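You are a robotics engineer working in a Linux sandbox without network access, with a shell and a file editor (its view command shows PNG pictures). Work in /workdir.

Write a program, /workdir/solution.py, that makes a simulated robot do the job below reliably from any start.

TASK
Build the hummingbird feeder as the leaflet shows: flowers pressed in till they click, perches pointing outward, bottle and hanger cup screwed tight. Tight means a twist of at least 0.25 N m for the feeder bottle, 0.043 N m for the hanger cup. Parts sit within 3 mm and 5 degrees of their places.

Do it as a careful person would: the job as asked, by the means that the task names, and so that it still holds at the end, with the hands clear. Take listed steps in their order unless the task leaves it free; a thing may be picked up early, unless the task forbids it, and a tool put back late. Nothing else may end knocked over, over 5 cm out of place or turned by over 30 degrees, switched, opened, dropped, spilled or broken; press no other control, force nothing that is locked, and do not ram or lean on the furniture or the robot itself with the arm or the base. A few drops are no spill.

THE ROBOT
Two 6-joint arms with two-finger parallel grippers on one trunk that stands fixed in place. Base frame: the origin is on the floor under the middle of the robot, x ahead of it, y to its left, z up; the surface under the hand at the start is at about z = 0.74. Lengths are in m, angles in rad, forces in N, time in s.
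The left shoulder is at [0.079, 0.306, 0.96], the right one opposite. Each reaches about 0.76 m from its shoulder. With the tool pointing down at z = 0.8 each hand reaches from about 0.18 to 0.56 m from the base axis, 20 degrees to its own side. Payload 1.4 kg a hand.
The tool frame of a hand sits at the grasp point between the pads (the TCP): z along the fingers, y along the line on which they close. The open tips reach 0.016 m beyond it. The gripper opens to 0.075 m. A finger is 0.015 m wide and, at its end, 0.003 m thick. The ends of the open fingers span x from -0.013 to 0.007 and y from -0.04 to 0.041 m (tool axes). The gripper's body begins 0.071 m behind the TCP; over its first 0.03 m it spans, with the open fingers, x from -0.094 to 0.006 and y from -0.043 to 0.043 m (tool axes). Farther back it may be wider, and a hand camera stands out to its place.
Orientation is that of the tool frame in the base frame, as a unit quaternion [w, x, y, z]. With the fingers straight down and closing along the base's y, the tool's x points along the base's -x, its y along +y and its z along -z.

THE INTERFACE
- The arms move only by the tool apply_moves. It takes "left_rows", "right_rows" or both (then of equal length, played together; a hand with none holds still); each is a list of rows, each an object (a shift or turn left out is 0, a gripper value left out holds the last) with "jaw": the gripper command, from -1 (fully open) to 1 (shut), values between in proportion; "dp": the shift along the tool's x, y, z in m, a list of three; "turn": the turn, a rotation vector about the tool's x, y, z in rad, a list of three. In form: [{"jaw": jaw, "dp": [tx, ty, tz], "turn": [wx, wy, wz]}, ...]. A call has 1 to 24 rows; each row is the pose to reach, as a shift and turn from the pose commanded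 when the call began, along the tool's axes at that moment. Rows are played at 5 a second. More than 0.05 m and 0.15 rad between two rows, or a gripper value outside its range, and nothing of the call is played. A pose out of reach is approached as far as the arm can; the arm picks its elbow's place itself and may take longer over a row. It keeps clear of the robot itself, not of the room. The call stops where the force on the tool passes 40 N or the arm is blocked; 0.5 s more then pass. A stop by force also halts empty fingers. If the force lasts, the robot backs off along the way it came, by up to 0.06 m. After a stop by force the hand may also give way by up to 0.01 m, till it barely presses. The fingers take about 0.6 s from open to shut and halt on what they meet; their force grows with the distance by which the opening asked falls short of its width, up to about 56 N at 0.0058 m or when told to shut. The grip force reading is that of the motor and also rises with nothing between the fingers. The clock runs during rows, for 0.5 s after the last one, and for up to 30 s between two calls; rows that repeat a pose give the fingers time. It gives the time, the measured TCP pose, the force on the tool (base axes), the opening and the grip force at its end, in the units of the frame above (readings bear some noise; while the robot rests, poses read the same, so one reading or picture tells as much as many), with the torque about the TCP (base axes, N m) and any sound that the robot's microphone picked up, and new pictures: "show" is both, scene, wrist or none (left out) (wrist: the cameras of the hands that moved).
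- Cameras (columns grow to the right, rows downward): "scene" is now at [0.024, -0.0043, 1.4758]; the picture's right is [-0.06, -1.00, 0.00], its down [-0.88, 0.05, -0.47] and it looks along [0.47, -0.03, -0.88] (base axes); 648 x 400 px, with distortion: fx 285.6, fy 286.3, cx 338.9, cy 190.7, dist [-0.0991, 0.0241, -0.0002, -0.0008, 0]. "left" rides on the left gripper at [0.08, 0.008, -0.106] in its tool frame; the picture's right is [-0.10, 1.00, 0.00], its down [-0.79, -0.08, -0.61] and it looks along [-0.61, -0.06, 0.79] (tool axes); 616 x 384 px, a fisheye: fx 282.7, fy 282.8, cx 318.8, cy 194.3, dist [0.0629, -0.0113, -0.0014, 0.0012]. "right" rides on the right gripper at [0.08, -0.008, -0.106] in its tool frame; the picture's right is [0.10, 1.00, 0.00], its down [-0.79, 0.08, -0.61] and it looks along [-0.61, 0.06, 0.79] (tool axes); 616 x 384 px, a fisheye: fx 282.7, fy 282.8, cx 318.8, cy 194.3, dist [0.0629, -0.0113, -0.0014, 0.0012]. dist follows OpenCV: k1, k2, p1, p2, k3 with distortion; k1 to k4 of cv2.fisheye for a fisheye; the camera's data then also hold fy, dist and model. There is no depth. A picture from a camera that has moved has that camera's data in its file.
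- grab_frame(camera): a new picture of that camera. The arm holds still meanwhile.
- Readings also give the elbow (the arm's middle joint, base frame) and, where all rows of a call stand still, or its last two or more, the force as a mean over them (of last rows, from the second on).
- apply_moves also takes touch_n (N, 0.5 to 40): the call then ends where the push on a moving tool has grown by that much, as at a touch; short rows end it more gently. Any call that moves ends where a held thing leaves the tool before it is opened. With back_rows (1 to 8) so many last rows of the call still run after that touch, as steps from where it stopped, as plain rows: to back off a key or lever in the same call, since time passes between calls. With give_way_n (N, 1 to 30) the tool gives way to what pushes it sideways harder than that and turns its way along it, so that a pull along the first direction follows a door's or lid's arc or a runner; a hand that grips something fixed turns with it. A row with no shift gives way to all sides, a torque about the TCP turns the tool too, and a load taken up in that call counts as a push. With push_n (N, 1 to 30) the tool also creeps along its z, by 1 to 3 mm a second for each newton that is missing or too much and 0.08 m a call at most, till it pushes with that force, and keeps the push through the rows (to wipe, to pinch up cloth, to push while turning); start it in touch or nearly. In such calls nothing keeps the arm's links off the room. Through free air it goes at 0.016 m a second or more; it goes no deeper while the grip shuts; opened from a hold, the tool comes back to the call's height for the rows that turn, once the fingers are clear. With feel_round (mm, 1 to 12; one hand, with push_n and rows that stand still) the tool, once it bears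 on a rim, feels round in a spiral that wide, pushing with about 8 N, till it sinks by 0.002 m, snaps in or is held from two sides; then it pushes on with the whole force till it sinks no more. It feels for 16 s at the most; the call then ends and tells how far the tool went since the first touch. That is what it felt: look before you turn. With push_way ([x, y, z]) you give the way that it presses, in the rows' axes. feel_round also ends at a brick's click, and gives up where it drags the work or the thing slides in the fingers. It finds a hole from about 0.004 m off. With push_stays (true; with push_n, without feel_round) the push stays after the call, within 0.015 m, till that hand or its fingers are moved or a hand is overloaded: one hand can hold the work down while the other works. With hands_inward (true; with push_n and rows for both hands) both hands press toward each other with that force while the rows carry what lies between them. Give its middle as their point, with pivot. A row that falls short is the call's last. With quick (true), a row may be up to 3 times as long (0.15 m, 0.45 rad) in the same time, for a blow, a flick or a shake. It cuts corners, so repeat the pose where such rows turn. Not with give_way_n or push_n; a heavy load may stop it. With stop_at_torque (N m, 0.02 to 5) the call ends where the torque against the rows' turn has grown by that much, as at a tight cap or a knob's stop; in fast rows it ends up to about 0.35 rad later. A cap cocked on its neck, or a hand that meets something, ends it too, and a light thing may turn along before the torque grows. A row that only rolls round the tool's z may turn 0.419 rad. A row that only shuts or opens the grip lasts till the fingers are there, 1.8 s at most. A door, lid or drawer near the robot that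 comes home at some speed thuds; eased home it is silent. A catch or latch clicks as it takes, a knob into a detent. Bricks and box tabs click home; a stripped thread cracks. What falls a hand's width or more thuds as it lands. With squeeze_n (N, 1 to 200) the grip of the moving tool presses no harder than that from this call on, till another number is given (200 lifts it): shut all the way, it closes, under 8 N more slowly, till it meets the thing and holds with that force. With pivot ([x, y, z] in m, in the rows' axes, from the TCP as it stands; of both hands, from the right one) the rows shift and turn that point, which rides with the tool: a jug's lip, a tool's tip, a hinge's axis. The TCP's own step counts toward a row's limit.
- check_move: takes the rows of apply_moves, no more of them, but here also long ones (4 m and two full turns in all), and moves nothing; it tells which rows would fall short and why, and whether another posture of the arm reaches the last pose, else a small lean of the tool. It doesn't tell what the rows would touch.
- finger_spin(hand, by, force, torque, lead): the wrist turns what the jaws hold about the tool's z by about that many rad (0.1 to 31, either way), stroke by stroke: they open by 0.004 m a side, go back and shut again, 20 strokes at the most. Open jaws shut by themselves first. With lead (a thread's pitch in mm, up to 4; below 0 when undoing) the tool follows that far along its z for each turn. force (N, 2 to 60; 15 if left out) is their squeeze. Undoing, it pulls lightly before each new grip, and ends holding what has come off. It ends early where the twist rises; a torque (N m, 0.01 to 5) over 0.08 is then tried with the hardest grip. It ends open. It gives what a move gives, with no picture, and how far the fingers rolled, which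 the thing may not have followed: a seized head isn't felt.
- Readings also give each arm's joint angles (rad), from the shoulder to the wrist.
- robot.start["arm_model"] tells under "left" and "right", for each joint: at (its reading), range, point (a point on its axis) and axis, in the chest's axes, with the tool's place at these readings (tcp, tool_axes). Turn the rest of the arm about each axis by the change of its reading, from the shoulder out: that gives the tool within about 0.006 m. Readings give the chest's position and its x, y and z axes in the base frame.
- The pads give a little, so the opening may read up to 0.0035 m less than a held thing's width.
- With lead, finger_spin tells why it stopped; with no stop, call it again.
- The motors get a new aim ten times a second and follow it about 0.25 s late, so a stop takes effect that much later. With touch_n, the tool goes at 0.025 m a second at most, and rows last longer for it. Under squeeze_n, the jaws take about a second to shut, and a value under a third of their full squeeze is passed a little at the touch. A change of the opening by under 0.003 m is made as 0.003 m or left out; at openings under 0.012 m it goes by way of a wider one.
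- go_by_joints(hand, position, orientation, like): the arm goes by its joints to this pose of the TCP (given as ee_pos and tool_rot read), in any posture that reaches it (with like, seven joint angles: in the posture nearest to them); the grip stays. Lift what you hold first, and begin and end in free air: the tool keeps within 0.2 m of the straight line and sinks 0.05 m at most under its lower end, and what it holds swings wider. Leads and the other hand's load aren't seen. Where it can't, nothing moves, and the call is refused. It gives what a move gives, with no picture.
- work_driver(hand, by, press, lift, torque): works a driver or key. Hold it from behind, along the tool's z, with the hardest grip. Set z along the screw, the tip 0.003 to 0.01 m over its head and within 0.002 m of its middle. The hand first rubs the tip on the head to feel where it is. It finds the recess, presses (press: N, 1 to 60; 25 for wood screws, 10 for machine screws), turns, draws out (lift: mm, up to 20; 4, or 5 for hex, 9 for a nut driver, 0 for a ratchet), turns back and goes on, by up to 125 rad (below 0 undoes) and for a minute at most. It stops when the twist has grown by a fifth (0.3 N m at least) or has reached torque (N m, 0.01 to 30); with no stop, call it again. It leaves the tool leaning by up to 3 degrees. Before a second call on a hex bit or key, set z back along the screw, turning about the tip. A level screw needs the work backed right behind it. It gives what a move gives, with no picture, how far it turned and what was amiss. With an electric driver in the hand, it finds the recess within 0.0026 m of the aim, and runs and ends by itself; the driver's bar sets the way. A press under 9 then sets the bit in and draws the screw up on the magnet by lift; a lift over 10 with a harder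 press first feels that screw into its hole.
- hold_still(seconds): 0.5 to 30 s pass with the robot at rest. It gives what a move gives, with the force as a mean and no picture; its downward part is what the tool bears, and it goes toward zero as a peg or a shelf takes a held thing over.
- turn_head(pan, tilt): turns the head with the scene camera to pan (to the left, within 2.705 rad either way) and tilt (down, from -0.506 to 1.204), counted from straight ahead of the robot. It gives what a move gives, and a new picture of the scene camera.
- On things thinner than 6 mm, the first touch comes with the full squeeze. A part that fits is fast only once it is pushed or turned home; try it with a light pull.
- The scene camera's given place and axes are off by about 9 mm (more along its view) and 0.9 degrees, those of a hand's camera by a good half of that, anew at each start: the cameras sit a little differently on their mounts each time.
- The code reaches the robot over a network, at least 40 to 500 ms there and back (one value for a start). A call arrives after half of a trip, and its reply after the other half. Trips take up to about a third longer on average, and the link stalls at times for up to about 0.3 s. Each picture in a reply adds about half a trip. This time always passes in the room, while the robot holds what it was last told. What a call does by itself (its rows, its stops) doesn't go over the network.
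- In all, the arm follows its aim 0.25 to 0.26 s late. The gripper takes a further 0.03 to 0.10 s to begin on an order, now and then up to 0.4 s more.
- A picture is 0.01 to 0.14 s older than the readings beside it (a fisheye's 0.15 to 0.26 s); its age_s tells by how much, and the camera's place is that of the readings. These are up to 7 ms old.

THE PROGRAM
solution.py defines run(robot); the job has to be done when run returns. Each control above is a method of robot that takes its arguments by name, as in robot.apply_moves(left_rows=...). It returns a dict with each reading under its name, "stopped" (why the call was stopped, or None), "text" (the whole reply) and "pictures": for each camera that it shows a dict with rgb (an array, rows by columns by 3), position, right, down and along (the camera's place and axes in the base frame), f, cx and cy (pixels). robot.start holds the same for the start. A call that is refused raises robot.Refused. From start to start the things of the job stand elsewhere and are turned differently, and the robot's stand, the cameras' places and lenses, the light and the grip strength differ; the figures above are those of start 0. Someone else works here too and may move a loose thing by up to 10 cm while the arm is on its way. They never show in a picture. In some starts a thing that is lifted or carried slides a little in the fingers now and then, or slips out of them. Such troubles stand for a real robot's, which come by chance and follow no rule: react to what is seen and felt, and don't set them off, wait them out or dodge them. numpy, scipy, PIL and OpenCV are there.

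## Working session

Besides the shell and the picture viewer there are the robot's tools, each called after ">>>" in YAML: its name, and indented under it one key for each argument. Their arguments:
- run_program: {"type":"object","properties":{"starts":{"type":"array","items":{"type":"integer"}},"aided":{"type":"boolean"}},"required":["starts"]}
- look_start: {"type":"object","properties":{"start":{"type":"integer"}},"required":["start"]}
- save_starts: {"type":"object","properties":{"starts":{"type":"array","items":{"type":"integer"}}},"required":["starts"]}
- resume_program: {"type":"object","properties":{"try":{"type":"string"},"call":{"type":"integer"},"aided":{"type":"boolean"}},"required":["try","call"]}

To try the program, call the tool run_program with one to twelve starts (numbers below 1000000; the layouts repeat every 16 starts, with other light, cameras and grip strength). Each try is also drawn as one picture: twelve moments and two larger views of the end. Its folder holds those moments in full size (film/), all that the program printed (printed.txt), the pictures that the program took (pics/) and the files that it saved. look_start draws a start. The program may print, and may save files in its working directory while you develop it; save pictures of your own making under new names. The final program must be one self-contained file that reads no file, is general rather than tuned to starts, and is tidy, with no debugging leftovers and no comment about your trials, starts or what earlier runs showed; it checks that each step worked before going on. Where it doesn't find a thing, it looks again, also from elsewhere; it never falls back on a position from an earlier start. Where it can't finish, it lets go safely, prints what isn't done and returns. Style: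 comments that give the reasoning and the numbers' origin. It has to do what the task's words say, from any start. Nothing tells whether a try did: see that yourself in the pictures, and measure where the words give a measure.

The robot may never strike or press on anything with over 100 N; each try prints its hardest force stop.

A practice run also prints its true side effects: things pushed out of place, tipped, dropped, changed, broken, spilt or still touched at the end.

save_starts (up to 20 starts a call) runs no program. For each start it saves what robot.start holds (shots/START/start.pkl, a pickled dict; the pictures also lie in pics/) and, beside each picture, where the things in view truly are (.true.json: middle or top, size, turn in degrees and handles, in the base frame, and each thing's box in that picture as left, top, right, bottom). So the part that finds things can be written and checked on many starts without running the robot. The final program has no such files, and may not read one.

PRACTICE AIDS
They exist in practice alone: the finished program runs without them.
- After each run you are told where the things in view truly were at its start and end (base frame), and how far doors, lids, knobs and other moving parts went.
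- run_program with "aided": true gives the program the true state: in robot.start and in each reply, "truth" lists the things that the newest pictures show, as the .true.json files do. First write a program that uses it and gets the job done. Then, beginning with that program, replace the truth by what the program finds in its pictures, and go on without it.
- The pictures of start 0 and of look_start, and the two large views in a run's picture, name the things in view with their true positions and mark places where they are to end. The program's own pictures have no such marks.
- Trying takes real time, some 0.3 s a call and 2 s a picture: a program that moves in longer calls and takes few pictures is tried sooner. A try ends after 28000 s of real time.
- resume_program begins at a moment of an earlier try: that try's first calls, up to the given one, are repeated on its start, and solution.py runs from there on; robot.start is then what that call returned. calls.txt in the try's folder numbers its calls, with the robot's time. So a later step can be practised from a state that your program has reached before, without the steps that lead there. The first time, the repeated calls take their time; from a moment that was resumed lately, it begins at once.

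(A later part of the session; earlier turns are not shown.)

```bash
cd /workdir/dev; cat src/70_motion.py src/75_finder.py
```

```text
# ---------------------------------------------------------------- paths

# The robot's own deck and the arms' feet on it, triangulated from the cameras: front, half width, bottom, top.
DECK, FEET = (0.159, 0.43, 0.795, 0.861), (0.13, 0.4, 0.86, 0.93)
SHY = 0.01  # by check_move, the robot keeps its arms about this far from them
ROOM = 0.02  # clearance sought on free paths: the arm runs up to 0.01 m off its aim
WALL_YS = np.arange(-0.7, 0.6, 0.02)


def from_deck(points):
    x, y, z = np.moveaxis(points, -1, 0)
    return np.min([np.linalg.norm(np.maximum([x - front, abs(y) - half, np.maximum(bottom - z, z - top)], 0), axis=0)
                   for front, half, bottom, top in (DECK, FEET)], 0)


def from_refusal(arm, postures, opening):
    """How far the arm, by its readings, stays from where the robot stops it before the deck."""
    centres, radii = arm_spheres(arm.origin @ link_frames(arm.sign, postures), opening)
    return (from_deck(centres) - radii).min(-1) - SHY


class Motion(Scene):
    """Clearances, routes, and places to look from."""

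    def __init__(self, robot):
        super().__init__(robot)
        self.wall, self.edge = np.full(len(WALL_YS), 9.0), 0.0  # x of the leaflets' feet and the table's near edge
        self.wary = 0.045  # the arms' bulk keeps this much farther from the leaflets; less once they are calibrated

    def clearance(self, centres, radii, without=(), limit=ROOM, table=True):
        """The least gap from each set of spheres (..., n, 3) to the room and the things that nobody holds."""
        x, y, z = np.moveaxis(centres, -1, 0)
        lean = np.minimum(0.25 * (z - TABLE), 0.055) - self.wary * ramp(radii, 0.003, 0.01)
        wall = np.hypot(np.maximum(np.interp(y, WALL_YS, self.wall) + lean - x, 0), np.maximum(z - TABLE - 0.27, 0))
        # Brushing the table does no harm, so it counts as 2 mm farther away.
        gap = np.minimum(np.minimum(z - TABLE + 2 * MM if table else 1, np.minimum(wall, from_deck(centres))) - radii, limit)
        radii = np.broadcast_to(radii, gap.shape)
        for thing in self.things:
            if thing.known and thing not in without and all(thing is not arm.held for arm in self.arms):
                near = np.linalg.norm(centres - thing.middle(), axis=-1) < thing.shape.radius + radii + limit
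                for some in (near & (radii < 0.008), near & (radii >= 0.008)):
                    if some.any():
                        reach = limit + radii[some].max()
                        distance = thing.shape.distance(apply(inverse(thing.pose()), centres[some]), reach)
                        gap[some] = np.minimum(gap[some], distance - radii[some])
        return gap.min(-1)

    def spheres(self, arm, postures, opening=None):
        """Spheres round the arm and what it holds."""
        frames = arm.joints.frames(postures)
        centres, radii = arm_spheres(frames, arm.width if opening is None else opening)
        if arm.held:
            points = apply(arm.held.value, arm.held.shape.skin(8 * MM)[0])
            centres = np.concatenate([centres, apply(frames[..., 5, :, :], points)], -2)
            radii = np.r_[radii, np.full(len(points), 2 * MM)]
        return centres, radii

    def room(self, arm, postures, elbow_room=0.0):
        """The arm's clearance in these postures; the other arm counts as nearer by elbow_room."""
        centres, radii = self.spheres(arm, postures)
        other_centres, other_radii = self.spheres(self.other(arm), self.other(arm).q)
        apart = np.array([gaps(some, radii, other_centres, other_radii).min() for some in centres])
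        return np.min([self.clearance(centres, radii), apart - elbow_room, from_refusal(arm, postures, arm.width)], 0)

    def free(self, arm, corners, ends):
        """Whether a path keeps its distance; near its ends it only has to gain on their own clearance."""
        legs = [np.linspace(a, b, int(abs(b - a).max() / 0.045) + 2) for a, b in zip(corners, corners[1:])]
        postures = np.vstack(legs)
        places = arm.read_pose(postures)[:, :3, 3]
        needed = np.minimum(*(gap - 2 * MM + 0.15 * np.linalg.norm(places - places[k], axis=1) for k, gap in zip((0, -1), ends)))
        needed = np.minimum(needed, 0.9 * ROOM)
        return all((self.room(arm, postures[k::3]) >= needed[k::3]).all() for k in range(min(3, len(postures))))

    def route(self, arm, goal, then=()):
        """Corners of a free path to a posture, or None: straight, over the top, or by a random detour.

        then: postures that the robot also has to allow, straight on from there.
        """
        if leeway(goal) < -0.02 or not np.isfinite(then).all():
            return None
        ends = self.room(arm, np.array([arm.q, goal]))
        poses = arm.joints.frames(np.array([arm.q, goal]))[:, 5]
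        lifts = shift([0, -0.03, -0.07], 0, [0.04, 0.08, 0.1])
        raised = [[[]] + [[q] for q in arm.solve(np.vstack([lifts @ pose, pose @ shift(z=[-0.045])])) if leeway(q) > 0] for pose in poses]
        # Far from its ends a path stays high if it can, as something may have been moved under it.
        far = np.linalg.norm(poses[0, :2, 3] - poses[1, :2, 3]) > 0.08
        low = (poses[:, 2, 3] < TABLE + 0.085) & far
        ways = [a + b for a, b in sorted(((a, b) for a in raised[0] for b in raised[1]),
                                         key=lambda way: (np.array([len(way[0]), len(way[1])]) != low).sum())]
        for _ in range(40):
            detour = (arm.q + goal) / 2 + self.chance.normal([0, -0.25, 0, 0, 0, 0], 0.3)
            if leeway(detour) > 0:
                ways.append(raised[0][self.chance.integers(len(raised[0]))] + [detour] + raised[1][self.chance.integers(len(raised[1]))])
        free = (way + [goal] for way in ways if self.free(arm, [arm.q] + way + [goal], ends))
        return next((way for way in islice(free, 3) if arm.allowed(way + list(then))), None)

    def go(self, arm, goal, then=()):
        corners = self.route(arm, goal, then)
        if corners is None:
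            raise Blocked(f"the {arm.side} arm finds no free way")
        arm.travel(corners)

    def park(self, *arms):
        """To the side, out of the other arm's way and the head camera's sight."""
        for arm in arms:
            goal = arm.solve((shift(0.24, -0.47 * arm.sign, 0.96) @ turn(Z, -0.5 * arm.sign) @ DOWN)[None])[0]
            if abs(goal - arm.q).max() > 0.1:
                self.go(arm, goal)

    def make_room(self, arm, point):
        if np.linalg.norm(self.other(arm).pose()[:2, 3] - point[:2]) < 0.4:
            self.park(self.other(arm))

    def look(self, arm, *where, **how):
        self.post(arm, *where, **how)
        return arm.view()

    def post(self, arm, point, unlike=(), distance=0.16, height=0.03, without=()):
        """Take the arm's camera near a point, from a direction unlike the given ones.

        height: the hand stays that far above the table, for things not yet known.
        """
        turns = combos(turn(Z, circle(12)), turn(Y, np.array([10, -15, -35]) * DEG), turn(X, np.array([-25, 0, 25]) * DEG), DOWN)
        # Above the picture's middle, so that the fingers stay short of the point and do not hide it.
        aims = [np.array([0, -np.sin(up), np.cos(up)]) * distance * k for up in (0.15, 0.32, 0.48) for k in (1, 1.15, 1.35, 1.6)]
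        poses = shift(*point) @ combos(turns, shift(*-apply(arm.camera.value, np.array(aims)).T))
        postures = arm.solve(poses)
        eyes = (poses @ arm.camera.value)[:, :3, 3]
        ways = unit(point - eyes)
        cost = (np.linalg.norm(point - eyes, axis=1) / 0.04 + 0.6 * np.linalg.norm(postures - arm.q, axis=1)
                + 4 * ramp(ways[:, 2], -0.5, -0.2) + sum(4 * ramp(ways @ way, 0.5, 1.0) for way in unlike))
        good = np.flatnonzero((leeway(postures) > 0.1) & (poses[:, 2, 3] > TABLE + height + 0.02))
        other = self.spheres(self.other(arm), self.other(arm).q)
        for some in np.array_split(good[np.argsort(cost[good])], len(good) // 20 + 1):
            sight = point - ways[some, None] * np.arange(0.03, 0.13, 0.008)[:, None]
            seen = np.minimum(self.clearance(sight, 0.0, without), gaps(sight, 0.0, *other).min(-1)) > 6 * MM
            for k in some[seen]:
                corners = self.room(arm, postures[k][None], 0.025)[0] > 0.8 * ROOM and self.route(arm, postures[k])
                if corners:
                    return arm.travel(corners)
        raise Blocked(f"the {arm.side} arm finds no place to look from")


# ---------------------------------------------------------------- finding the things

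class Finder(Motion):
    """Calibration, and the search for things: coarsely from the head, then closely from the hands."""

    def overview(self):
        self.park(*self.arms)
        picture = self.robot.grab_frame(camera="scene")["pictures"]["scene"]
        return View(picture, self.head, colour_cast(picture["rgb"]))

    def overviews(self):
        """Ever more views of the table, for as long as something is missing."""
        yield self.overview()
        for y in (-0.1, -0.3, -0.5, 0.1, 0.3):
            for x in (self.edge + 0.06, self.edge + 0.22):
                point = np.array([x, y, TABLE])
                try:
                    yield self.look(self.nearer(point), point, distance=0.27, height=0.09)
                except Failed:
                    pass

    def nearer(self, point):
        """The arm on that side; the other one makes room."""
        arm = self.left if point[1] > 0 else self.right
        self.make_room(arm, point)
        return arm

    def map_table(self, view):
        """Where the leaflets stand (they are far less red than wood), and where the table begins."""
        xs = np.arange(0.14, 0.95, 0.004)
        a, b = chroma(view.from_above(xs, WALL_YS, TABLE))
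        paper = np.cumsum((a - view.cast[0] < 0.1) & (a - view.cast[0] > -0.2) & (xs[:, None] > 0.4), 0)
        span = 20
        step = paper[2 * span:] - 2 * paper[span:-span] + paper[:-2 * span]
        step[np.cumsum(np.cumsum(step > 0.6 * span, 0) > 0, 0) > span] = 0  # the nearest step counts
        feet = np.where(step.max(0) > 0.6 * span, xs[span:-span][step.argmax(0)], 9.0)
        self.wall = ndimage.minimum_filter1d(ndimage.median_filter(feet, 3), 3)
        wood = (b - view.cast[1] > 0.3)[:, abs(WALL_YS) < 0.3].mean(1)
        self.edge = xs[np.cumsum(wood - 0.5)[xs < 0.5].argmin()]

    def calibrate(self):
        """Both hands look at the basin from many sides, which shows the errors of their joints and cameras."""
        for view in self.overviews():
            if view.camera is self.head:
                self.map_table(view)
                overview = view
            self.basin.stand(shift(0.45), 0.2)
            if self.observe(view, self.basin, ANYWHERE):
                break
        else:
            raise Failed("the basin is nowhere to be seen")
        for arm in self.arms:
            ways, found, fingers = [], 0, 0
            self.park(self.other(arm))
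            while found < 5 or fingers < 3:
                if len(ways) == 12:
                    raise Failed(f"the {arm.side} camera does not make out the basin and its own fingers")
                arm.jaw = 0.02 if fingers == 1 else FULL_OPENING
                view = self.look(arm, self.basin.middle(), ways, 0.2, 0.09 if found < 2 else 0.07)
                ways.append(unit(self.basin.middle() - view.pose[:3, 3]))
                if fingers < 3:
                    fingers += self.see_fingers(arm, view)
                found += self.observe(view, self.basin)
        overview.pose = self.head.pose()
        self.map_table(overview)
        self.wary = 0.008

    def patches(self, view, kind):
        """Places where a view shows a kind's colour that no known thing explains, strongest first."""
        xs, ys = np.arange(self.edge - 0.05, 0.8, 3 * MM), np.arange(-0.68, 0.5, 3 * MM)
        board = kind.colour == BOARD
        plane = TABLE + (0.008 if board else min(kind.shape.radius / 2, 0.02))
        like = likeness(kind.colour, view.from_above(xs, ys, plane), view.cast)
        if board:
            like = like - ndimage.gaussian_filter(like, 25)
        like = like * (xs[:, None] < np.interp(ys, WALL_YS, self.wall) - 0.008)
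        for thing in self.things:
            if thing.known and (thing.kind.colour != BOARD or board):
                covered = stamp(view.onto_plane(apply(thing.pose(), thing.shape.skin(3 * MM)[0]), plane), xs, ys)
                like = like * (1 - cv2.dilate(covered, np.ones((5, 5), np.uint8)))
        blur = min(kind.shape.radius / 2, 0.025) / (3 * MM)
        like = ndimage.gaussian_filter(like, blur)
        i, j = np.nonzero((like == ndimage.maximum_filter(like, int(3 * blur))) & (like > 0.07))
        return np.c_[xs[i], ys[j], np.full(len(i), plane)][np.argsort(-like[i, j])]

    def inspect(self, place, things):
        """Close views of a place, and which of the things they show."""
        arm, kind = self.nearer(place), things[0].kind
        views, ways = [], []
        for _ in range(3):
            views.append(self.look(arm, place, ways, 0.27 if kind.colour == BOARD else 0.17, 0.07))
            ways.append(unit(place - views[-1].pose[:3, 3]))
            self.recheck(views[-1], place)
            if len(views) == 1 and kind.colour != BOARD:
                near = [spot for spot in self.patches(views[0], kind) if np.linalg.norm(spot - place) < 0.05]
                if not near:
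                    return
                place = min(near, key=lambda spot: np.linalg.norm(spot - place))
            if len(views) > 1 and self.identify(views[-2:], place, things):
                return

    def recheck(self, view, place):
        """Known things next to a place steady the camera's pose."""
        for thing in self.things:
            if thing.known and thing.parent is None and thing.kind.colour != BOARD:
                if np.linalg.norm(thing.middle() - place) < 0.1 + thing.shape.radius:
                    self.observe(view, thing, 0)

    def centred(self, view, place, kind):
        """A board's patch may lie anywhere along it; this gives its middle."""
        if kind.colour != BOARD:
            return place
        points, colours = kind.shape.skin(0.7 * match_cell(kind.shape.radius))
        pose = match_poses([view], points, colours, turn(Z, circle(30, np.pi)), place, 0.08, (0,), 1, self.known_points(()))[0]
        return np.r_[pose[:2, 3], place[2]]

    def forget_moved(self, view):
        """Loose parts whose colour is gone from their place in the head camera's view count as unknown."""
        if not self.observe(view, self.basin) and not self.observe(view, self.basin, ANYWHERE):
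            self.basin.stand(self.basin.pose(), 0.03)
        for thing in self.things[1:]:
            if thing.known and thing.parent is None and thing.kind.colour != BOARD:
                points = apply(inverse(view.pose) @ thing.pose(), thing.shape.skin(3 * MM)[0])
                in_sight = view.onto_plane(apply(view.pose, points), DECK[3])[:, 0].min() > DECK[0]
                if in_sight and likeness(thing.kind.colour, view.sample(view.project(points)[None]), view.cast).mean() < 0.12:
                    thing.known = False

    def search(self, things):
        """Check the head camera's view for changes, and find those of the things whose place is not known."""
        for view in self.overviews():
            if view.camera is self.head:
                self.forget_moved(view)
            for colour in (RED, COPPER, YELLOW, GREEN, BOARD):
                tried = []
                while len(tried) < 6:
                    missing = [thing for thing in things if not thing.known and thing.kind.colour == colour]
                    places = [place for place in (self.patches(view, missing[0].kind) if missing else ())
                              if all(np.linalg.norm(place - old) > 0.6 * missing[0].shape.radius for old in tried)]
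                    if not places:
                        break
                    tried.append(places[0])
                    try:
                        self.inspect(self.centred(view, places[0], missing[0].kind), missing)
                    except Failed:
                        pass
            if all(thing.known or thing.kind.colour == BOARD for thing in things):
                return
```

```bash
cd /workdir/dev; cat src/80_plans.py src/85_handling.py
```

```text
# ---------------------------------------------------------------- choosing grips

BACK = 0.035  # the fingers come to a grip, and leave it, straight along themselves from this far
LIFT = 0.03
LEAST = 1.2 * MM  # the tightest clearance that is planned for fingers
HANDOVER = 2.5  # its cost, against those of tight or awkward grips
# The giver's hand poses that are tried for a hand-over: in front of the robot, a little above the table.
MEETINGS = combos(shift([0.33, 0.41]), shift(y=[-0.1, 0, 0.1]), shift(z=TABLE + np.array([0.09, 0.15])), all_turns(70, 10))


Pick = namedtuple("Pick", "cost thing arm index grip width opening")


def awkwardness(postures, clearance):
    """A cost for tight spots and for postures near the arm's limits; infinite where it does not go at all."""
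    free = leeway(postures).min(-1)
    return np.where((free > 0.06) & (clearance > LEAST), 2 * ramp(free, 0.35, 0.06) + 3 * ramp(clearance, 6 * MM, LEAST), np.inf)


def along(poses, distances):
    return poses[..., None, :, :] @ shift(z=-np.asarray(distances))


class Planner(Finder):
    """Which hand takes a part, and how, so that it can be mounted; by way of the other hand if need be."""

    def hand_clearance(self, arm, postures, openings, without):
        """The least clearance over each row of postures (n, m, 6), with each row's opening."""
        least = np.full(len(postures), -1.0)
        for opening in np.unique(openings):
            rows = np.flatnonzero((openings == opening) & (leeway(postures).min(-1) > 0.06))
            for some in np.array_split(rows, len(rows) // 100 + 1):
                centres, radii = arm_spheres(arm.joints.frames(postures[some]), opening)
                least[some] = np.minimum(self.clearance(centres, radii, without, 6 * MM), from_refusal(arm, postures[some], opening)).min(-1)
        return least

    def picks(self, arm, thing, lean=0.0):
        """All ways to take a thing where it lies.  lean: tilts its grips, which are 15 degrees apart, a little more."""
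        grips = thing.kind.grips
        leaning = grips.poses @ turn(Y, lean)
        poses = thing.pose() @ leaning
        postures = arm.solve(np.concatenate([along(poses, [0, 0.012, BACK]), (shift(z=LIFT) @ poses)[:, None]], 1))
        openings = np.minimum(grips.widths + [[16 * MM], [9 * MM]], FULL_OPENING)
        costs = np.array([awkwardness(postures, self.hand_clearance(arm, postures, some, [thing]))
                          + ramp(grips.gaps[k], 4 * MM, 0) + 0.6 * k for k, some in enumerate(openings)])
        choice = costs.argmin(0), np.arange(len(poses))
        costs = costs[choice] + 1.5 * (1 + poses[:, 2, 2]) + grips.costs + thing.trouble(arm)
        return [Pick(costs[k], thing, arm, k, leaning[k], grips.widths[k], openings[choice][k]) for k in np.flatnonzero(np.isfinite(costs))]

    def all_picks(self, things, lean=0.0):
        return sorted((pick for thing in things for arm in self.arms for pick in self.picks(arm, thing, lean)), key=lambda pick: pick.cost)

    def puts(self, arm, thing, grips, widths, seats):
        """For each grip: what it costs to mount the thing with it, and the best of the seats (basin's frame)."""
        poses = (self.basin.pose() @ seats)[None] @ grips[:, None]
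        flat = poses.reshape(-1, 4, 4)
        postures = arm.solve(np.concatenate([along(flat, [0, 0.015, BACK]), (shift(z=LIFT) @ flat)[:, None]], 1))
        openings = np.repeat(widths, len(seats)) + 7 * MM
        costs = awkwardness(postures, self.hand_clearance(arm, postures, openings, [thing])) + 5 * (1 + flat[:, 2, 2])
        # A camera that is nearly level with the part sees neither the seat nor, behind the collar, the part.
        costs += 8 * ramp(unit((flat @ arm.camera.value)[:, :3, 3] - flat[:, :3, 3])[:, 2], 0.5, 0.1)
        costs = costs.reshape(len(grips), len(seats))
        if thing.kind.screwed:  # the seats run counterclockwise; the hand needs room to turn the other way
            blocked = np.isinf(costs)
            costs += 0.5 * blocked.sum(1, keepdims=True) + 2 * sum(np.roll(blocked, k, 1).astype(int) for k in (1, 2, 3))
        return costs.min(1), seats[costs.argmin(1)]

    def meetings(self, giver):
        postures = giver.solve(MEETINGS)
        good = leeway(postures) > 0.2
        centres, radii = arm_spheres(giver.joints.frames(postures[good]), 0.04)
        good[good] = np.minimum(self.clearance(centres, radii), from_refusal(giver, postures[good], 0.04)) > 0.9 * ROOM
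        return MEETINGS[good], postures[good]

    def meeting(self, giver, thing, grip, other_grip, choices):
        """The cost of a hand-over between two grips, and the giver's posture for it."""
        taker, (poses, postures) = self.other(giver), choices
        parts = poses @ inverse(grip)
        takes = taker.solve(along(parts @ other_grip, [0, BACK]))
        backs = giver.solve(poses @ shift(z=-BACK))
        # Low, and not over the basin, in case the part should drop.
        costs = (awkwardness(np.concatenate([takes, postures[:, None], backs[:, None]], 1), ROOM) + (parts[:, 2, 3] - TABLE) / 0.12
                 + ramp(np.linalg.norm(parts[:, :2, 3] - self.basin.pose()[:2, 3], axis=1), 0.14, 0.08)
                 + 2 * ramp(parts[:, 0, 3] - self.edge, 0.08, 0))
        for k in np.argsort(costs)[:12]:
            if np.isinf(costs[k]):
                break
            centres, radii = arm_spheres(taker.joints.frames(takes[k]), FULL_OPENING)
            own_centres, own_radii = arm_spheres(giver.joints.frames(postures[k]), 0.04)
            links = len(LINK_SPHERES)
            apart = min(gaps(centres[:, -links:], radii[-links:], own_centres, own_radii).min(),
                        gaps(centres, radii, own_centres[-links:], own_radii[-links:]).min())
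            points = apply(parts[k], thing.shape.skin(8 * MM)[0])
            if min(apart, self.clearance(centres, radii, [thing]).min(), self.clearance(points, 0.005, [thing]),
                   from_refusal(taker, takes[k], FULL_OPENING).min()) > 0.9 * ROOM:
                return costs[k], postures[k]
        return np.inf, None

    @staticmethod
    def share(grip, width, other_grips, other_widths):
        """The gap between two hands on one part, as the second comes open and the first leaves open."""
        out = []
        for other, other_width in zip(inverse(grip) @ other_grips, other_widths):
            least = -1.0
            if other[2, 2] < 0.55:  # nearer to parallel than this, the grippers' bodies always meet
                least = 1.0
                for first, second, pose in ((width, other_width + 11 * MM, other), (other_width, width + 8 * MM, inverse(other))):
                    still, moving = hand_spheres(first), hand_spheres(second)
                    if least > 0:
                        least = min(least, gaps(apply(along(pose, [0, 0.01, 0.022]), moving[:, :3]), moving[:, 3], still[:, :3], still[:, 3]).min())
            out.append(least)
        return np.array(out)

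    def onward(self, giver, thing, grip, width, goals, depth):
        """The cheapest way on from a grip by hand-overs: its cost, the taker's grip and the giver's posture.

        goals: for each arm, what it costs to mount the thing with each grip.
        """
        taker, grips = self.other(giver), thing.kind.grips
        costs = goals[taker].copy() if depth == 1 else grips.costs.copy()
        usable = np.flatnonzero(np.isfinite(costs))
        between = self.share(grip, width, grips.poses[usable], grips.widths[usable])
        costs[usable] += np.where(between > 1.5 * MM, 3 * ramp(between, 7 * MM, 1.5 * MM), np.inf)
        best = np.inf, None, None
        for k in np.argsort(costs)[:8 if depth == 1 else 25]:
            if costs[k] + HANDOVER * depth >= best[0]:
                break
            cost, posture = self.meeting(giver, thing, grip, grips.poses[k], self.choices[giver])
            if depth > 1 and np.isfinite(cost):
                cost += self.onward(taker, thing, grips.poses[k], grips.widths[k], goals, depth - 1)[0]
            best = min(best, (costs[k] + cost + HANDOVER, k, posture), key=lambda way: way[0])
        return best

    def goals(self, thing, seats):
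        """What it costs each arm to mount a thing with each of its grips."""
        grips, costs = thing.kind.grips, {}
        self.choices = {arm: self.meetings(arm) for arm in self.arms}
        for arm in self.arms:
            costs[arm] = np.full(len(grips.poses), np.inf)
            costs[arm][grips.mounts] = self.puts(arm, thing, grips.poses[grips.mounts], grips.widths[grips.mounts], seats)[0]
        return costs

    def plan(self, things, goals):
        """The pick that leads to mounting one of the things most easily, or None."""
        for lean in np.array([0, 5, -5]) * DEG:
            picks = self.all_picks(things, lean)
            least, best = min([(np.inf, None)] + [(pick.cost + goals[pick.arm][pick.index], pick) for pick in picks], key=lambda way: way[0])
            for depth, count in ((1, 60), (2, 6)):
                floor = HANDOVER * depth + min(costs.min() for costs in goals.values())
                for pick in picks[:count]:
                    if pick.cost + floor + 1 < least and (depth == 1 or best is None):
                        cost = pick.cost + self.onward(pick.arm, pick.thing, pick.grip, pick.width, goals, depth)[0]
                        least, best = min((least, best), (cost, pick), key=lambda way: way[0])
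            if best:
                return best
# ---------------------------------------------------------------- taking, handing over, inserting

FOR_GRIP = spread((1.2 * MM, 0.8 * MM, 1.2 * MM), 0.04)  # allowed misses, along and about the tool's axes
FOR_FIT = spread((0.4 * MM, 0.4 * MM, 1.5 * MM), (0.02, 0.02, 0.012))  # and a part's; the fits have under 1 mm of play


class Handling(Planner):
    def sight(self, arm, *things):
        """A new view from the arm where it stands, which has to show these things."""
        view = arm.view()
        for thing in things:
            if not self.observe(view, thing):
                raise Failed(f"the {arm.side} camera does not find the {thing.kind.name}")

    def reach_for(self, arm, thing, grip, opening):
        """Bring the open fingers round a thing, looking at it on the way."""
        planned = thing.pose() @ grip
        arm.set_jaw(opening)
        before, there = arm.solve(along(planned, [BACK, -0.003]))
        self.go(arm, before, [there])
        for back in (0.018, 0):
            self.sight(arm, thing)
            target = thing.pose() @ grip
            leave = 1 if thing.parent is None and thing.kind is not BOTTLE else 2  # loose parts lie in tight spots
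            if np.linalg.norm(target[:3, 3] - planned[:3, 3]) > leave * 6 * MM or angle_between(target, planned) > leave * 0.12:
                raise Changed(f"the {thing.kind.name} is not where it was")
            arm.glide(target @ shift(z=-back))
            arm.settle(np.eye(4), target @ shift(z=-back), FOR_GRIP)
            if np.linalg.norm(arm.pose()[:3, 3] - (target @ shift(z=-back))[:3, 3]) > 4 * MM:
                raise Failed(f"the {arm.side} hand does not get to the {thing.kind.name}")

    def move_clear(self, arm, ways):
        """The first that the arm can do of these moves (back along the fingers, upward)."""
        for back, up in ways:
            pose = shift(z=up) @ arm.pose() @ shift(z=-back)
            if leeway(arm.line_to(pose, 4)).min() > 0:
                return arm.glide(pose, 0.005)

    def back_off(self, arm):
        self.move_clear(arm, ((BACK, 0), (BACK / 2, LIFT / 2), (0, LIFT), (BACK / 3, 0)))

    def close_on(self, arm, thing, width):
        arm.relax()
        arm.set_jaw(0, squeeze_n=thing.kind.squeeze)
        arm.span = width
        if not arm.gripping() or arm.width > 1.1 * width + 1.5 * MM:  # over its corners a part is up to a tenth wider
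            raise Failed(f"the {arm.side} fingers have not closed on the {thing.kind.name}")

    def hold(self, arm, thing, grip):
        thing.put(arm.hand, thing.pose(), spread((1 * MM, 2 * MM, 1 * MM), 0.08), SLACK_HELD)
        arm.held, arm.grip = thing, grip

    def open_up(self, arm):
        """Open a little; first the springs are unwound, or the hand would jump."""
        arm.relax()
        arm.set_jaw(max(arm.span, arm.width) + 8 * MM)
        arm.held = None

    def grasp(self, pick):
        """Close a hand on a thing.  A pick that fails is remembered, so that others are tried first."""
        try:
            self.make_room(pick.arm, pick.thing.middle())
            self.reach_for(pick.arm, pick.thing, pick.grip, pick.opening)
            self.close_on(pick.arm, pick.thing, pick.width)
        except Failed as mishap:
            if not isinstance(mishap, Changed):
                pick.thing.failed.append(pick)
            raise

    def take(self, pick):
        self.grasp(pick)
        self.hold(pick.arm, pick.thing, pick.index)
        pick.arm.glide(shift(z=LIFT) @ pick.arm.pose(), 0.005)
        self.observe(pick.arm.view(), pick.thing)

    def hand_over(self, giver, k, posture):
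        thing, taker = giver.held, self.other(giver)
        grips = thing.kind.grips
        self.park(taker)
        self.go(giver, posture)
        self.observe(giver.view(), thing)
        self.reach_for(taker, thing, grips.poses[k], grips.widths[k] + 11 * MM)
        self.close_on(taker, thing, grips.widths[k])
        self.hold(taker, thing, k)
        self.open_up(giver)
        self.back_off(giver)
        self.observe(taker.view(), thing)

    def bring(self, thing, seats):
        """Hand a held part over until a hand can mount it; gives that arm and the seat."""
        goals = self.goals(thing, seats)
        for _ in range(4):
            arm = self.left if self.left.held is thing else self.right
            grip, cost, seat = inverse(thing.value), np.inf, None
            if thing.kind.grips.mounts[arm.grip]:
                (cost,), (seat,) = self.puts(arm, thing, grip[None], np.array([arm.span]), seats)
            for depth in (1, 2):
                other_cost, k, posture = self.onward(arm, thing, grip, arm.span, goals, depth)
                if np.isfinite(min(cost, other_cost)):
                    break
            else:
                break
            if cost < other_cost + 1:
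                return arm, seat
            self.hand_over(arm, k, posture)
        raise Failed(f"no hand can mount the {thing.kind.name} as it is held")

    def lay_down(self, arm):
        """Put the held part on a free spot of the table, as low-lying as the grip allows."""
        thing = arm.held
        spots = combos(shift(self.edge + np.array([0.08, 0.14, 0.2])), shift(y=np.arange(-0.42, 0.43, 0.06)))
        spots = spots[self.clearance(spots[:, None, :3, 3] + [0, 0, TABLE + 0.02], thing.shape.radius, table=False) > 0.9 * ROOM]
        turns = combos(turn(Z, circle(8)), turn(Y, np.array([0, -30, 30, -60]) * DEG), turn(X, np.array([0, -30, 30]) * DEG), DOWN, thing.value)
        points = apply(turns, thing.shape.skin(8 * MM)[0])
        middles, heights = points.mean(1), points[..., 2].min(1)
        parts = combos(spots, shift(-middles[:, 0], -middles[:, 1], TABLE + 2 * MM - heights) @ turns)
        hands = parts @ inverse(thing.value)
        postures = arm.solve(np.concatenate([along(hands, [0, BACK]), (shift(z=LIFT) @ hands)[:, None]], 1))
        costs = (awkwardness(postures, ROOM) + np.tile(middles[:, 2] - heights, len(spots)) / 0.004 + hands[:, 2, 2]
                 + np.linalg.norm(hands[:, :3, 3] - [0.38, -0.15 * arm.sign, TABLE], axis=1) / 0.1)
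        self.park(self.other(arm))
        clear = (k for k in np.argsort(costs)[:min(600, np.isfinite(costs).sum())]
                 if self.hand_clearance(arm, postures[k][None], np.array([arm.span + 8 * MM]), [thing])[0] > 3 * MM)
        for k in islice(clear, 12):
            corners = self.route(arm, postures[k, 2])
            if corners:
                arm.travel(corners)
                arm.glide(hands[k], 0.005)
                self.open_up(arm)
                thing.lose()  # it may tumble
                return self.back_off(arm)
        raise Failed(f"there is no room to lay the {thing.kind.name} down")

    def watch(self, arms, thing):
        """Views of a part and the basin from these arms; tells how many showed both.

        Only the first, which is near, is trusted to find a small part afresh.
        """
        views = [(arm.view(), MOVED if arm is arms[0] or thing.kind is BOTTLE else 0) for arm in arms]
        return sum([all([self.observe(view, self.basin), self.observe(view, thing, reach)]) for view, reach in views])

    def spot(self, arm, point, ways):
        """Post the other arm's camera across these lines of sight, where it can, and add its own to them.

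        Gives the arms that see.
        """
        other = self.other(arm)
        try:
            self.post(other, point, ways, 0.2, without=self.family(self.basin))
        except Failed:
            return [arm]
        ways.append(unit(point - other.camera.pose()[:3, 3]))
        return [arm, other]

    def insert(self, arm, step, seat):
        """Lower the held part into the mouth of its seat on the basin; gives the arms that watch it."""
        thing, watchers, aside, mouth = arm.held, [arm], np.eye(4), step.mouth

        def at(height):
            return self.basin.pose() @ seat @ aside @ shift(z=height)

        def height_now():
            return (inverse(at(0)) @ thing.pose())[2, 3]

        self.make_room(arm, self.basin.middle())
        planned = at(0)
        above, pressed = arm.solve(at(np.array([mouth + 0.018, -0.015])) @ inverse(thing.value))
        self.go(arm, above, [pressed])
        self.sight(arm, self.basin)
        if np.linalg.norm(at(0)[:3, 3] - planned[:3, 3]) > 0.015 or angle_between(at(0), planned) > 0.25:
            raise Changed("the basin is not where it was")
        ways = [unit(at(mouth)[:3, 3] - arm.camera.pose()[:3, 3])]
        for attempt in range(6):
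            # The bottle and the cup hide their ends from their own hand's camera; else it is enough, as a rule.
            for _ in range(2 * thing.kind.screwed if attempt == 0 else attempt < 4):
                watchers = self.spot(arm, at(mouth + 0.01)[:3, 3], ways)
                self.watch(watchers, thing)
            if attempt > 1:  # the pictures must be off, so try round the place that they show
                aside = shift(*(2.2 if thing.kind is BOTTLE else 1.0) * MM * np.array([np.cos(2.4 * attempt), np.sin(2.4 * attempt)]))
            arm.glide(at(mouth + 0.005) @ inverse(thing.value), 0.005)
            if not self.watch(watchers, thing):
                continue
            arm.settle(thing.value, at(mouth + 0.003), FOR_FIT)
            self.watch(watchers, thing)
            for height in np.arange(mouth + 0.001, 0, -0.002):
                if height_now() > height - 0.0005:
                    arm.settle(thing.value, at(height), FOR_FIT, 3)
                if height_now() > height + 0.0035:
                    break
            self.watch(watchers, thing)
            if height_now() < step.inside or "snap" in arm.heard:
                return watchers
            down = arm.pose()
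            arm.glide(shift(z=mouth + 0.01 - height_now()) @ down, 0.005)
            if thing.kind.screwed and arm.load() > thing.kind.weight + 0.6 * BASIN.weight:  # the thread had caught after all
                arm.glide(down, 0.003)
                return watchers
        raise Failed(f"the {thing.kind.name} does not go into its seat")
```

```bash
cd /workdir/dev; cat src/87_sliding.py src/88_screwing.py src/90_job.py
```

```text
# ---------------------------------------------------------------- sliding the basin

SHOULDERS = np.array([[0.06, 0.3], [0.06, -0.3]])
PERCH_SEATS = turn(Z, THIRDS) @ shift(SOCKET_CIRCLE * MM, 0, 0.0034)
# Where the perches will be, and the fingers that set them.
APRON = apply(PERCH_SEATS, np.array([[33, -21, 25], [33, 0, 25], [33, 21, 25], [0, -20, 25], [0, 20, 25]]) * MM).reshape(-1, 3)


class Sliding(Handling):
    """The basin is slid by one of its sockets to where the hands can work on it."""

    def unease(self, poses, reach, apron):
        """A cost for each place of the basin: 1 for each cm by which the nearer arm is farther off than reach."""
        radii = np.sort(np.linalg.norm(poses[:, None, :2, 3] - SHOULDERS, axis=2), 1)
        costs = 100 * np.maximum(radii[:, 0] - reach, 0) + 20 * np.maximum(radii[:, 1] - reach - 0.07, 0)
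        costs += 100 * np.maximum(max(self.edge + 0.08, DECK[0] + 0.175) - poses[:, 0, 3], 0) ** 0.7
        if apron:
            costs += 8 * ramp(self.clearance(apply(poses, APRON), 0.0, self.family(self.basin), 0.03, False), 0.03, 0)
        return costs

    def slide_path(self, target):
        """The basin's poses straight to a target, or None if it would touch something on the way."""
        start = self.basin.pose()
        way, yaw = target[:3, 3] - start[:3, 3], to_twist(inverse(start) @ target)[5]
        shares = eased(int((np.linalg.norm(way) + 0.1 * abs(yaw)) / 0.008) + 3)
        poses = shift(*(shares[:, None] * way).T) @ start @ turn(Z, shares * yaw)
        points = np.vstack([apply(local, shape.skin(8 * MM)[0]) for shape, local in self.members(self.basin)])
        points = points[np.hypot(points[:, 0], points[:, 1]) > 0.052]
        gap = self.clearance(apply(poses[::2], points), 0.0, self.family(self.basin), table=False)
        return poses if gap.min() > min(0.012, gap[0] - 2 * MM) and gap[-1] > 0.012 else None

    def plan_slide(self, reach, apron):
        """The best slide that is worth its trouble, as the pick and the basin's poses; or None."""
        start, steps = self.basin.pose(), np.arange(-12, 13) * 0.02
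        targets = combos(shift(steps[:18]), shift(y=steps), start, turn(Z, np.array([0, -25, 25, -50, 50]) * DEG))
        costs = (self.unease(targets, reach, apron) + np.linalg.norm(targets[:, :3, 3] - start[:3, 3], axis=1) / 0.06
                 + angle_between(targets, start))
        worth = np.flatnonzero(costs < self.unease(start[None], reach, apron)[0] - 1.5)
        picks = self.all_picks([self.basin])[:30] if len(worth) else []
        for index in worth[np.argsort(costs[worth])][:600]:
            poses = self.slide_path(targets[index])
            for pick in picks if poses is not None else ():
                hands = np.concatenate([poses[::3] @ pick.grip, along(poses[-1] @ pick.grip, [0, BACK])])
                if self.hand_clearance(pick.arm, pick.arm.solve(hands)[None], np.array([pick.opening]), self.family(self.basin))[0] > 4 * MM:
                    return pick, poses

    def bring_near(self, reach, apron):
        """Slide the basin, in up to three legs, while that gains anything."""
        for _ in range(3):
            slide = self.plan_slide(reach, apron)
            if slide is None:
                return
            pick, poses = slide
            arm = pick.arm
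            self.park(self.other(arm))
            self.grasp(pick)
            grip = inverse(self.basin.pose()) @ arm.pose()
            try:
                arm.follow(arm.solve_near(poses @ grip))
            finally:
                self.basin.stand(arm.pose() @ inverse(grip), 4 * MM)
            self.open_up(arm)
            self.back_off(arm)
            self.sight(arm, self.basin)
# ---------------------------------------------------------------- screwing

# Nothing but the table's friction holds the basin: it turns along at about 0.025 N m for each N that the hand
# pushes down.  So the push sets the twist, and no thread can be overdone.
RUNNING_PUSH = 7
SEATED = 0.1  # N m over the free-running twist: half of what that push allows, and four times the reading's noise
CHUNK, NUDGE = 22.5 * DEG, 9 * DEG  # the turns between two readings while the part runs down, and once it is seated


class Screwing(Sliding):
    """The hand turns about the thread's true axis, which the robot's own spin would miss by some degrees."""

    def on_axis(self, headings, height):
        """Hand poses straight over the basin's middle, at a height over its foot."""
        basin = self.basin.pose()
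        return basin @ shift(z=height) @ turn(Z, headings - heading(basin)) @ DOWN

    def height_of(self, arm):
        return (inverse(self.basin.pose()) @ arm.pose())[2, 3]

    def sweep(self, arm, height):
        """How far the hand can turn from where it is: clockwise, and back."""
        angles = np.arange(-48, 49) * 5 * DEG
        postures = arm.solve(self.on_axis(heading(arm.pose() @ DOWN) + angles, height))
        good = self.hand_clearance(arm, postures[:, None], np.full(len(angles), FULL_OPENING), self.family(self.basin)) > 5 * MM
        good[48] = True
        breaks = np.cumsum(~good)
        run = angles[good & (breaks == breaks[48])]
        return -run[0], run[-1]

    def swing(self, arm, angle, height):
        """The postures for a turn on the axis, clockwise, at up to 0.13 rad a row."""
        headings = heading(arm.pose() @ DOWN) - angle * eased(int(abs(angle) / 0.09) + 2)
        return arm.solve_near(self.on_axis(headings, height))

    def turn_down(self, arm, angle, push):
        """Turn the gripped part while pushing it down; gives how far the hand has turned."""
        before, postures = arm.pose(), self.swing(arm, angle, self.height_of(arm))
        aims = arm.leading(postures)[0] + arm.winding(np.vstack([postures, postures[-1:]]), before[:3, 3], -push * Z)
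        arm.play(arm.spaced(aims))
        return to_twist(inverse(before) @ arm.pose())[5]

    def regrip(self, arm, thing, step):
        """Open, turn back as far as the arm can, and shut again."""
        thread, width = step.thread, arm.span
        arm.relax()
        arm.set_jaw(width + 20 * MM)
        back = (self.sweep(arm, thread.grip)[1] + 1e-6) // thread.facet * thread.facet
        if back == 0:
            raise Failed(f"the {arm.side} arm has no room to turn the {thing.kind.name}")
        goal = heading(arm.pose() @ DOWN) + back
        arm.follow(self.swing(arm, -back, thread.grip))
        self.observe(arm.view(), self.basin)
        arm.settle(np.eye(4), self.on_axis(goal, thread.grip), FOR_GRIP)
        self.close_on(arm, thing, width)

    def screw(self, arm, thing, step):
        """Run a part down its thread, which has caught as it was set on, and tighten it.

        Tells whether that took about as many turns as the thread has.
        """
        thread, twists, firm, room = step.thread, [0.03] * 5, 0, None
        self.park(self.other(arm))
        while thing.turned < (thread.turns + 1.5) * 2 * np.pi:
            # Past the thread's length the basin must be turning along unfelt, on a slick spot.
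            push = thread.pushes[firm - 1] if firm else RUNNING_PUSH * (1 + ramp(thing.turned / (2 * np.pi) - thread.turns, 0.1, 0.4))
            if room is None:
                room = self.sweep(arm, self.height_of(arm))[0]
                arm.press(arm.pose()[:3, 3], -push * Z)
            if room < NUDGE:
                self.regrip(arm, thing, step)
                room = None
                continue
            angle = min(room, NUDGE if firm else CHUNK)
            if firm:
                arm.set_jaw(0, squeeze_n=thread.squeeze)
                arm.press(arm.pose()[:3, 3], -push * Z)
            turned, room = self.turn_down(arm, angle, push), room - angle
            if not arm.gripping():
                raise Failed(f"the {thing.kind.name} has slipped out of the fingers")
            rise = arm.twist - np.median(twists)
            if firm and rise > thread.twist:
                thing.loosen(spread((0, 0, thread.pitch * thread.turns / 3), 0))
                return thing.turned > 0.75 * thread.turns * 2 * np.pi
            firm = firm + 1 if rise > SEATED else 0
            if firm > len(thread.pushes):
                break
            if not firm:
                twists.append(arm.twist)
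                thing.turned += turned
                height = thread.pitch * max(thread.turns - thing.turned / (2 * np.pi), 0)
                pose = self.basin.pose() @ step.seats[0] @ shift(z=height) @ turn(Z, heading(thing.value) - turned)
                thing.put(self.basin, pose, step.play, SLACK_MOUNTED)
        raise Failed(f"the {thing.kind.name} does not get tight")


# ---------------------------------------------------------------- the job

# One part to mount.  seats: its poses on the basin that are all the same place.  mouth: the height over the seat at
# which the two first meet.  inside: a height that it only gets to in its hole.  play: how freely it then sits.
# pushes (N): they rise till it clicks, if it is to click.
Step = namedtuple("Step", "name kind seats mouth inside play pushes clicks thread", defaults=((), False, None))
# turns, pitch: from where it catches to its seat.  grip: the hand's height over the table.  facet: the turn between
# equal grips.  twist (N m): what is asked, and twice the reading's noise.  pushes, squeeze (N): for tightening.
Thread = namedtuple("Thread", "turns pitch grip facet twist pushes squeeze")

SNUG = spread(0.25 * MM, 0.015)
COVER_STEPS = [Step("cover", COVER, shift(z=0.026) @ turn(Z, THIRDS), 0.0126, 0.0035,
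                    spread((0.6 * MM, 0.6 * MM, 0.2 * MM), (0.003, 0.003, 0.015)), [6])]
FLOWER_STEPS = [Step(f"flower {k + 1}", FLOWER, turn(Z, angle) @ shift(TUBE_CIRCLE * MM, 0, 0.0195) @ turn(Z, circle(12)),
                     0.0127, 0.007, SNUG, [8, 13, 18, 23, 28, 35], True) for k, angle in enumerate(THIRDS)]
PERCH_STEPS = [Step(f"perch {k + 1}", PERCH, seat[None], 0.0188, 0.009, SNUG, [8, 14]) for k, seat in enumerate(PERCH_SEATS)]
BOTTLE_STEPS = [Step("bottle", BOTTLE, shift(z=0.0228) @ turn(Z, circle(12)), 0.0158, 0.0133, spread(0.3 * MM, 0.005),
                     thread=Thread(2.5, 4.3 * MM, 0.135, 45 * DEG, 0.25 + 0.07, [18, 21, 24, 27], 200))]
CUP_STEPS = [Step("hanger cup", CUP, shift(z=0.1588) @ turn(Z, circle(12)), 0.011, 0.008, SNUG,
                  thread=Thread(3, 1.5 * MM, 0.19, 5 * DEG, 0.043 + 0.07, [7, 9, 11], 20))]
# In the leaflet's order, each with how near to a shoulder the basin should stand, and whether it needs room round it.
STAGES = [(COVER_STEPS, 0.48, False), (FLOWER_STEPS, 0.48, False), (PERCH_STEPS, 0.39, True), (BOTTLE_STEPS, 0.41, True), (CUP_STEPS, 0.41, True)]
STEPS = [step for steps, _, _ in STAGES for step in steps]


class Job(Screwing):
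    def __init__(self, robot):
        super().__init__(robot)
        self.done, self.doubted = {}, set()

    def loose(self, kind):
        return [thing for thing in self.things if thing.kind is kind and thing not in self.done.values()]

    def off_seat(self, thing, step):
        """How a part lies from the nearest of a step's seats: how far aside, how much higher, how much turned."""
        pose = inverse(self.basin.pose()) @ thing.pose()
        miss = inverse(step.seats[angle_between(step.seats, pose).argmin()]) @ pose
        any_turn = len(step.seats) > 3
        return np.linalg.norm(miss[:2, 3]), miss[2, 3], np.arccos(min(miss[2, 2], 1)) if any_turn else angle_between(miss, np.eye(4))

    def in_mouth(self, thing, step):
        aside, height, angle = self.off_seat(thing, step)
        return thing.known and thing.kind is step.kind and aside < 3.5 * MM and height < step.inside and angle < 12 * DEG

    def in_place(self, thing, step):
        aside, height, angle = self.off_seat(thing, step)
        return np.hypot(aside, height) < 3 * MM and angle < 5 * DEG

    def anchor(self):
        """Mounted parts sit at their seats, but for their play: a cover that has shifted must not mislead."""
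        for step in STEPS:
            thing = self.done.get(step.name)
            if thing:
                seat = step.seats[angle_between(step.seats, thing.value).argmin()]
                if len(step.seats) > 3:
                    seat = seat @ turn(Z, heading(inverse(seat) @ thing.value))
                thing.put(self.basin, self.basin.pose() @ seat, step.play, SLACK_MOUNTED)
        self.basin.loosen(spread(1 * MM, (0.002, 0.002, 0.02)))

    def leave_on_basin(self, arm, thing):
        """From now on a mishap must not lift the part: the basin would come along."""
        thing.put(self.basin, thing.pose(), spread(1.5 * MM, 0.04), SLACK_MOUNTED)
        arm.held = None

    def recover(self):
        """After a mishap: empty hands, clear of everything, and lost parts marked as such."""
        for arm in self.arms:
            if arm.held and not arm.gripping():
                arm.held.lose()
                arm.held = None
            elif arm.held and any(self.in_mouth(arm.held, step) for step in STEPS):
                self.leave_on_basin(arm, arm.held)
        for arm in sorted(self.arms, key=lambda arm: arm.held is not None):
            if arm.held:
                if self.room(arm, arm.q[None])[0] < 0.5 * ROOM:
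                    self.move_clear(arm, ((0, LIFT), (BACK / 2, LIFT / 2), (0, LIFT / 3)))
                self.lay_down(arm)
            else:
                if arm.jaw == 0:
                    self.open_up(arm)
                if self.room(arm, arm.q[None])[0] < 0.5 * ROOM:
                    self.back_off(arm)

    def fetch(self, steps):
        """Get a part for one of these steps into a hand; gives that arm."""
        things = self.loose(steps[0].kind)
        goals = self.goals(things[0], np.concatenate([step.seats for step in steps]))
        for attempt in range(5):
            pick = self.plan([thing for thing in things if thing.known], goals)
            if pick is None:
                break
            try:
                self.take(pick)
                return pick.arm
            except (Changed, Blocked):
                self.recover()
            except Failed:
                if pick.thing.parent is None:
                    pick.thing.lose()
                raise
        raise Failed(f"there is no way to take and mount a {steps[0].kind.name}")

    def set_in(self, steps):
        """Get the fingers on a part that is in the mouth of a seat; gives the arm, the part, the step and who watches."""
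        self.left.heard = self.right.heard = ""
        for thing, step in ((thing, step) for step in steps for thing in self.loose(step.kind)):
            if self.in_mouth(thing, step):  # left there by a mishap
                for pick in self.all_picks([thing]):
                    if thing.kind.grips.mounts[pick.index]:
                        self.grasp(pick)
                        return pick.arm, thing, step, [pick.arm]
                raise Failed(f"no hand gets at the {thing.kind.name} in its seat")
        thing = self.fetch(steps).held
        for attempt in range(3):
            arm, seat = self.bring(thing, np.concatenate([step.seats for step in steps]))
            step = min(steps, key=lambda step: np.linalg.norm(step.seats[0, :3, 3] - seat[:3, 3]))
            self.anchor()
            try:
                watchers, thing.turned = self.insert(arm, step, seat), 0.0
                return arm, thing, step, watchers
            except Changed:
                pass
        raise Failed("the basin does not stay in its place")

    def press_home(self, arm, thing, step):
        """Tells whether the part has clicked."""
        for push in step.pushes:
            if "snap" in arm.heard:
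                break
            if push > thing.kind.squeeze:  # the pads hold about as much as they squeeze
                arm.set_jaw(0, squeeze_n=50)
            arm.press(thing.middle(), -push * Z)
        return "snap" in arm.heard

    def behold(self, thing, watchers):
        """Look at a part on the basin, from other sides if need be; tells whether it was seen."""
        ways = []
        while not self.watch(watchers, thing):
            if len(ways) == 3:
                return False
            watchers = [self.nearer(thing.middle())]
            self.post(watchers[0], thing.middle(), ways, without=[thing])
            ways.append(unit(thing.middle() - watchers[0].camera.pose()[:3, 3]))
        return True

    def mount(self, steps):
        arm, thing, step, watchers = self.set_in(steps)
        self.leave_on_basin(arm, thing)
        if step.thread:
            fast, watchers = self.screw(arm, thing, step), [arm]
        else:
            fast = self.press_home(arm, thing, step)
        self.open_up(arm)
        self.back_off(arm)
        seen = self.behold(thing, watchers)
        if not fast:  # a click, or the twist at the thread's end, tells more than any picture
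            if not seen:
                thing.lose()
            if not seen or not self.in_place(thing, step):
                raise Failed(f"the {thing.kind.name} is not on its seat")
            if step.clicks and step.name not in self.doubted:
                self.doubted.add(step.name)
                raise Failed(f"the {thing.kind.name} has not clicked")
        self.done[step.name] = thing

    def work_through(self, steps, reach, apron):
        """These steps, in any order among themselves."""
        mishaps, ready = 0, False
        while True:
            left = [step for step in steps if step.name not in self.done]
            if not left:
                return
            try:
                if not ready:
                    self.recover()
                    self.search([thing for thing in self.things if mishaps == 0 and not self.done or thing.kind.colour != BOARD])
                    self.bring_near(reach, apron)
                    ready = True
                self.mount(left)
            except Failed as mishap:
                print(f"Trying again: {mishap}.")
                mishaps, ready = mishaps + 1, False
                if mishaps == 10:
                    raise

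    def check_perches(self):
        """They alone sit loosely, so they may have come out since."""
        self.anchor()
        for step in PERCH_STEPS:
            thing = self.done[step.name]
            if not self.behold(thing, []):
                thing.lose()
            if not thing.known or not self.in_place(thing, step):
                del self.done[step.name]

    def build(self):
        self.calibrate()
        for stage in STAGES:
            self.work_through(*stage)
        self.check_perches()
        self.work_through(*STAGES[2])

    def stand_clear(self):
        for _ in range(3):
            try:
                self.recover()
                return self.park(*self.arms)
            except Failed as mishap:
                print(f"Trying again: {mishap}.")


def run(robot):
    job = Job(robot)
    try:
        job.build()
    except Failed as mishap:
        print(f"Giving up: {mishap}.")
    job.stand_clear()
    undone = [step.name for step in STEPS if step.name not in job.done]
    print("Not done: " + ", ".join(undone) + "." if undone else "The feeder is built.")
```

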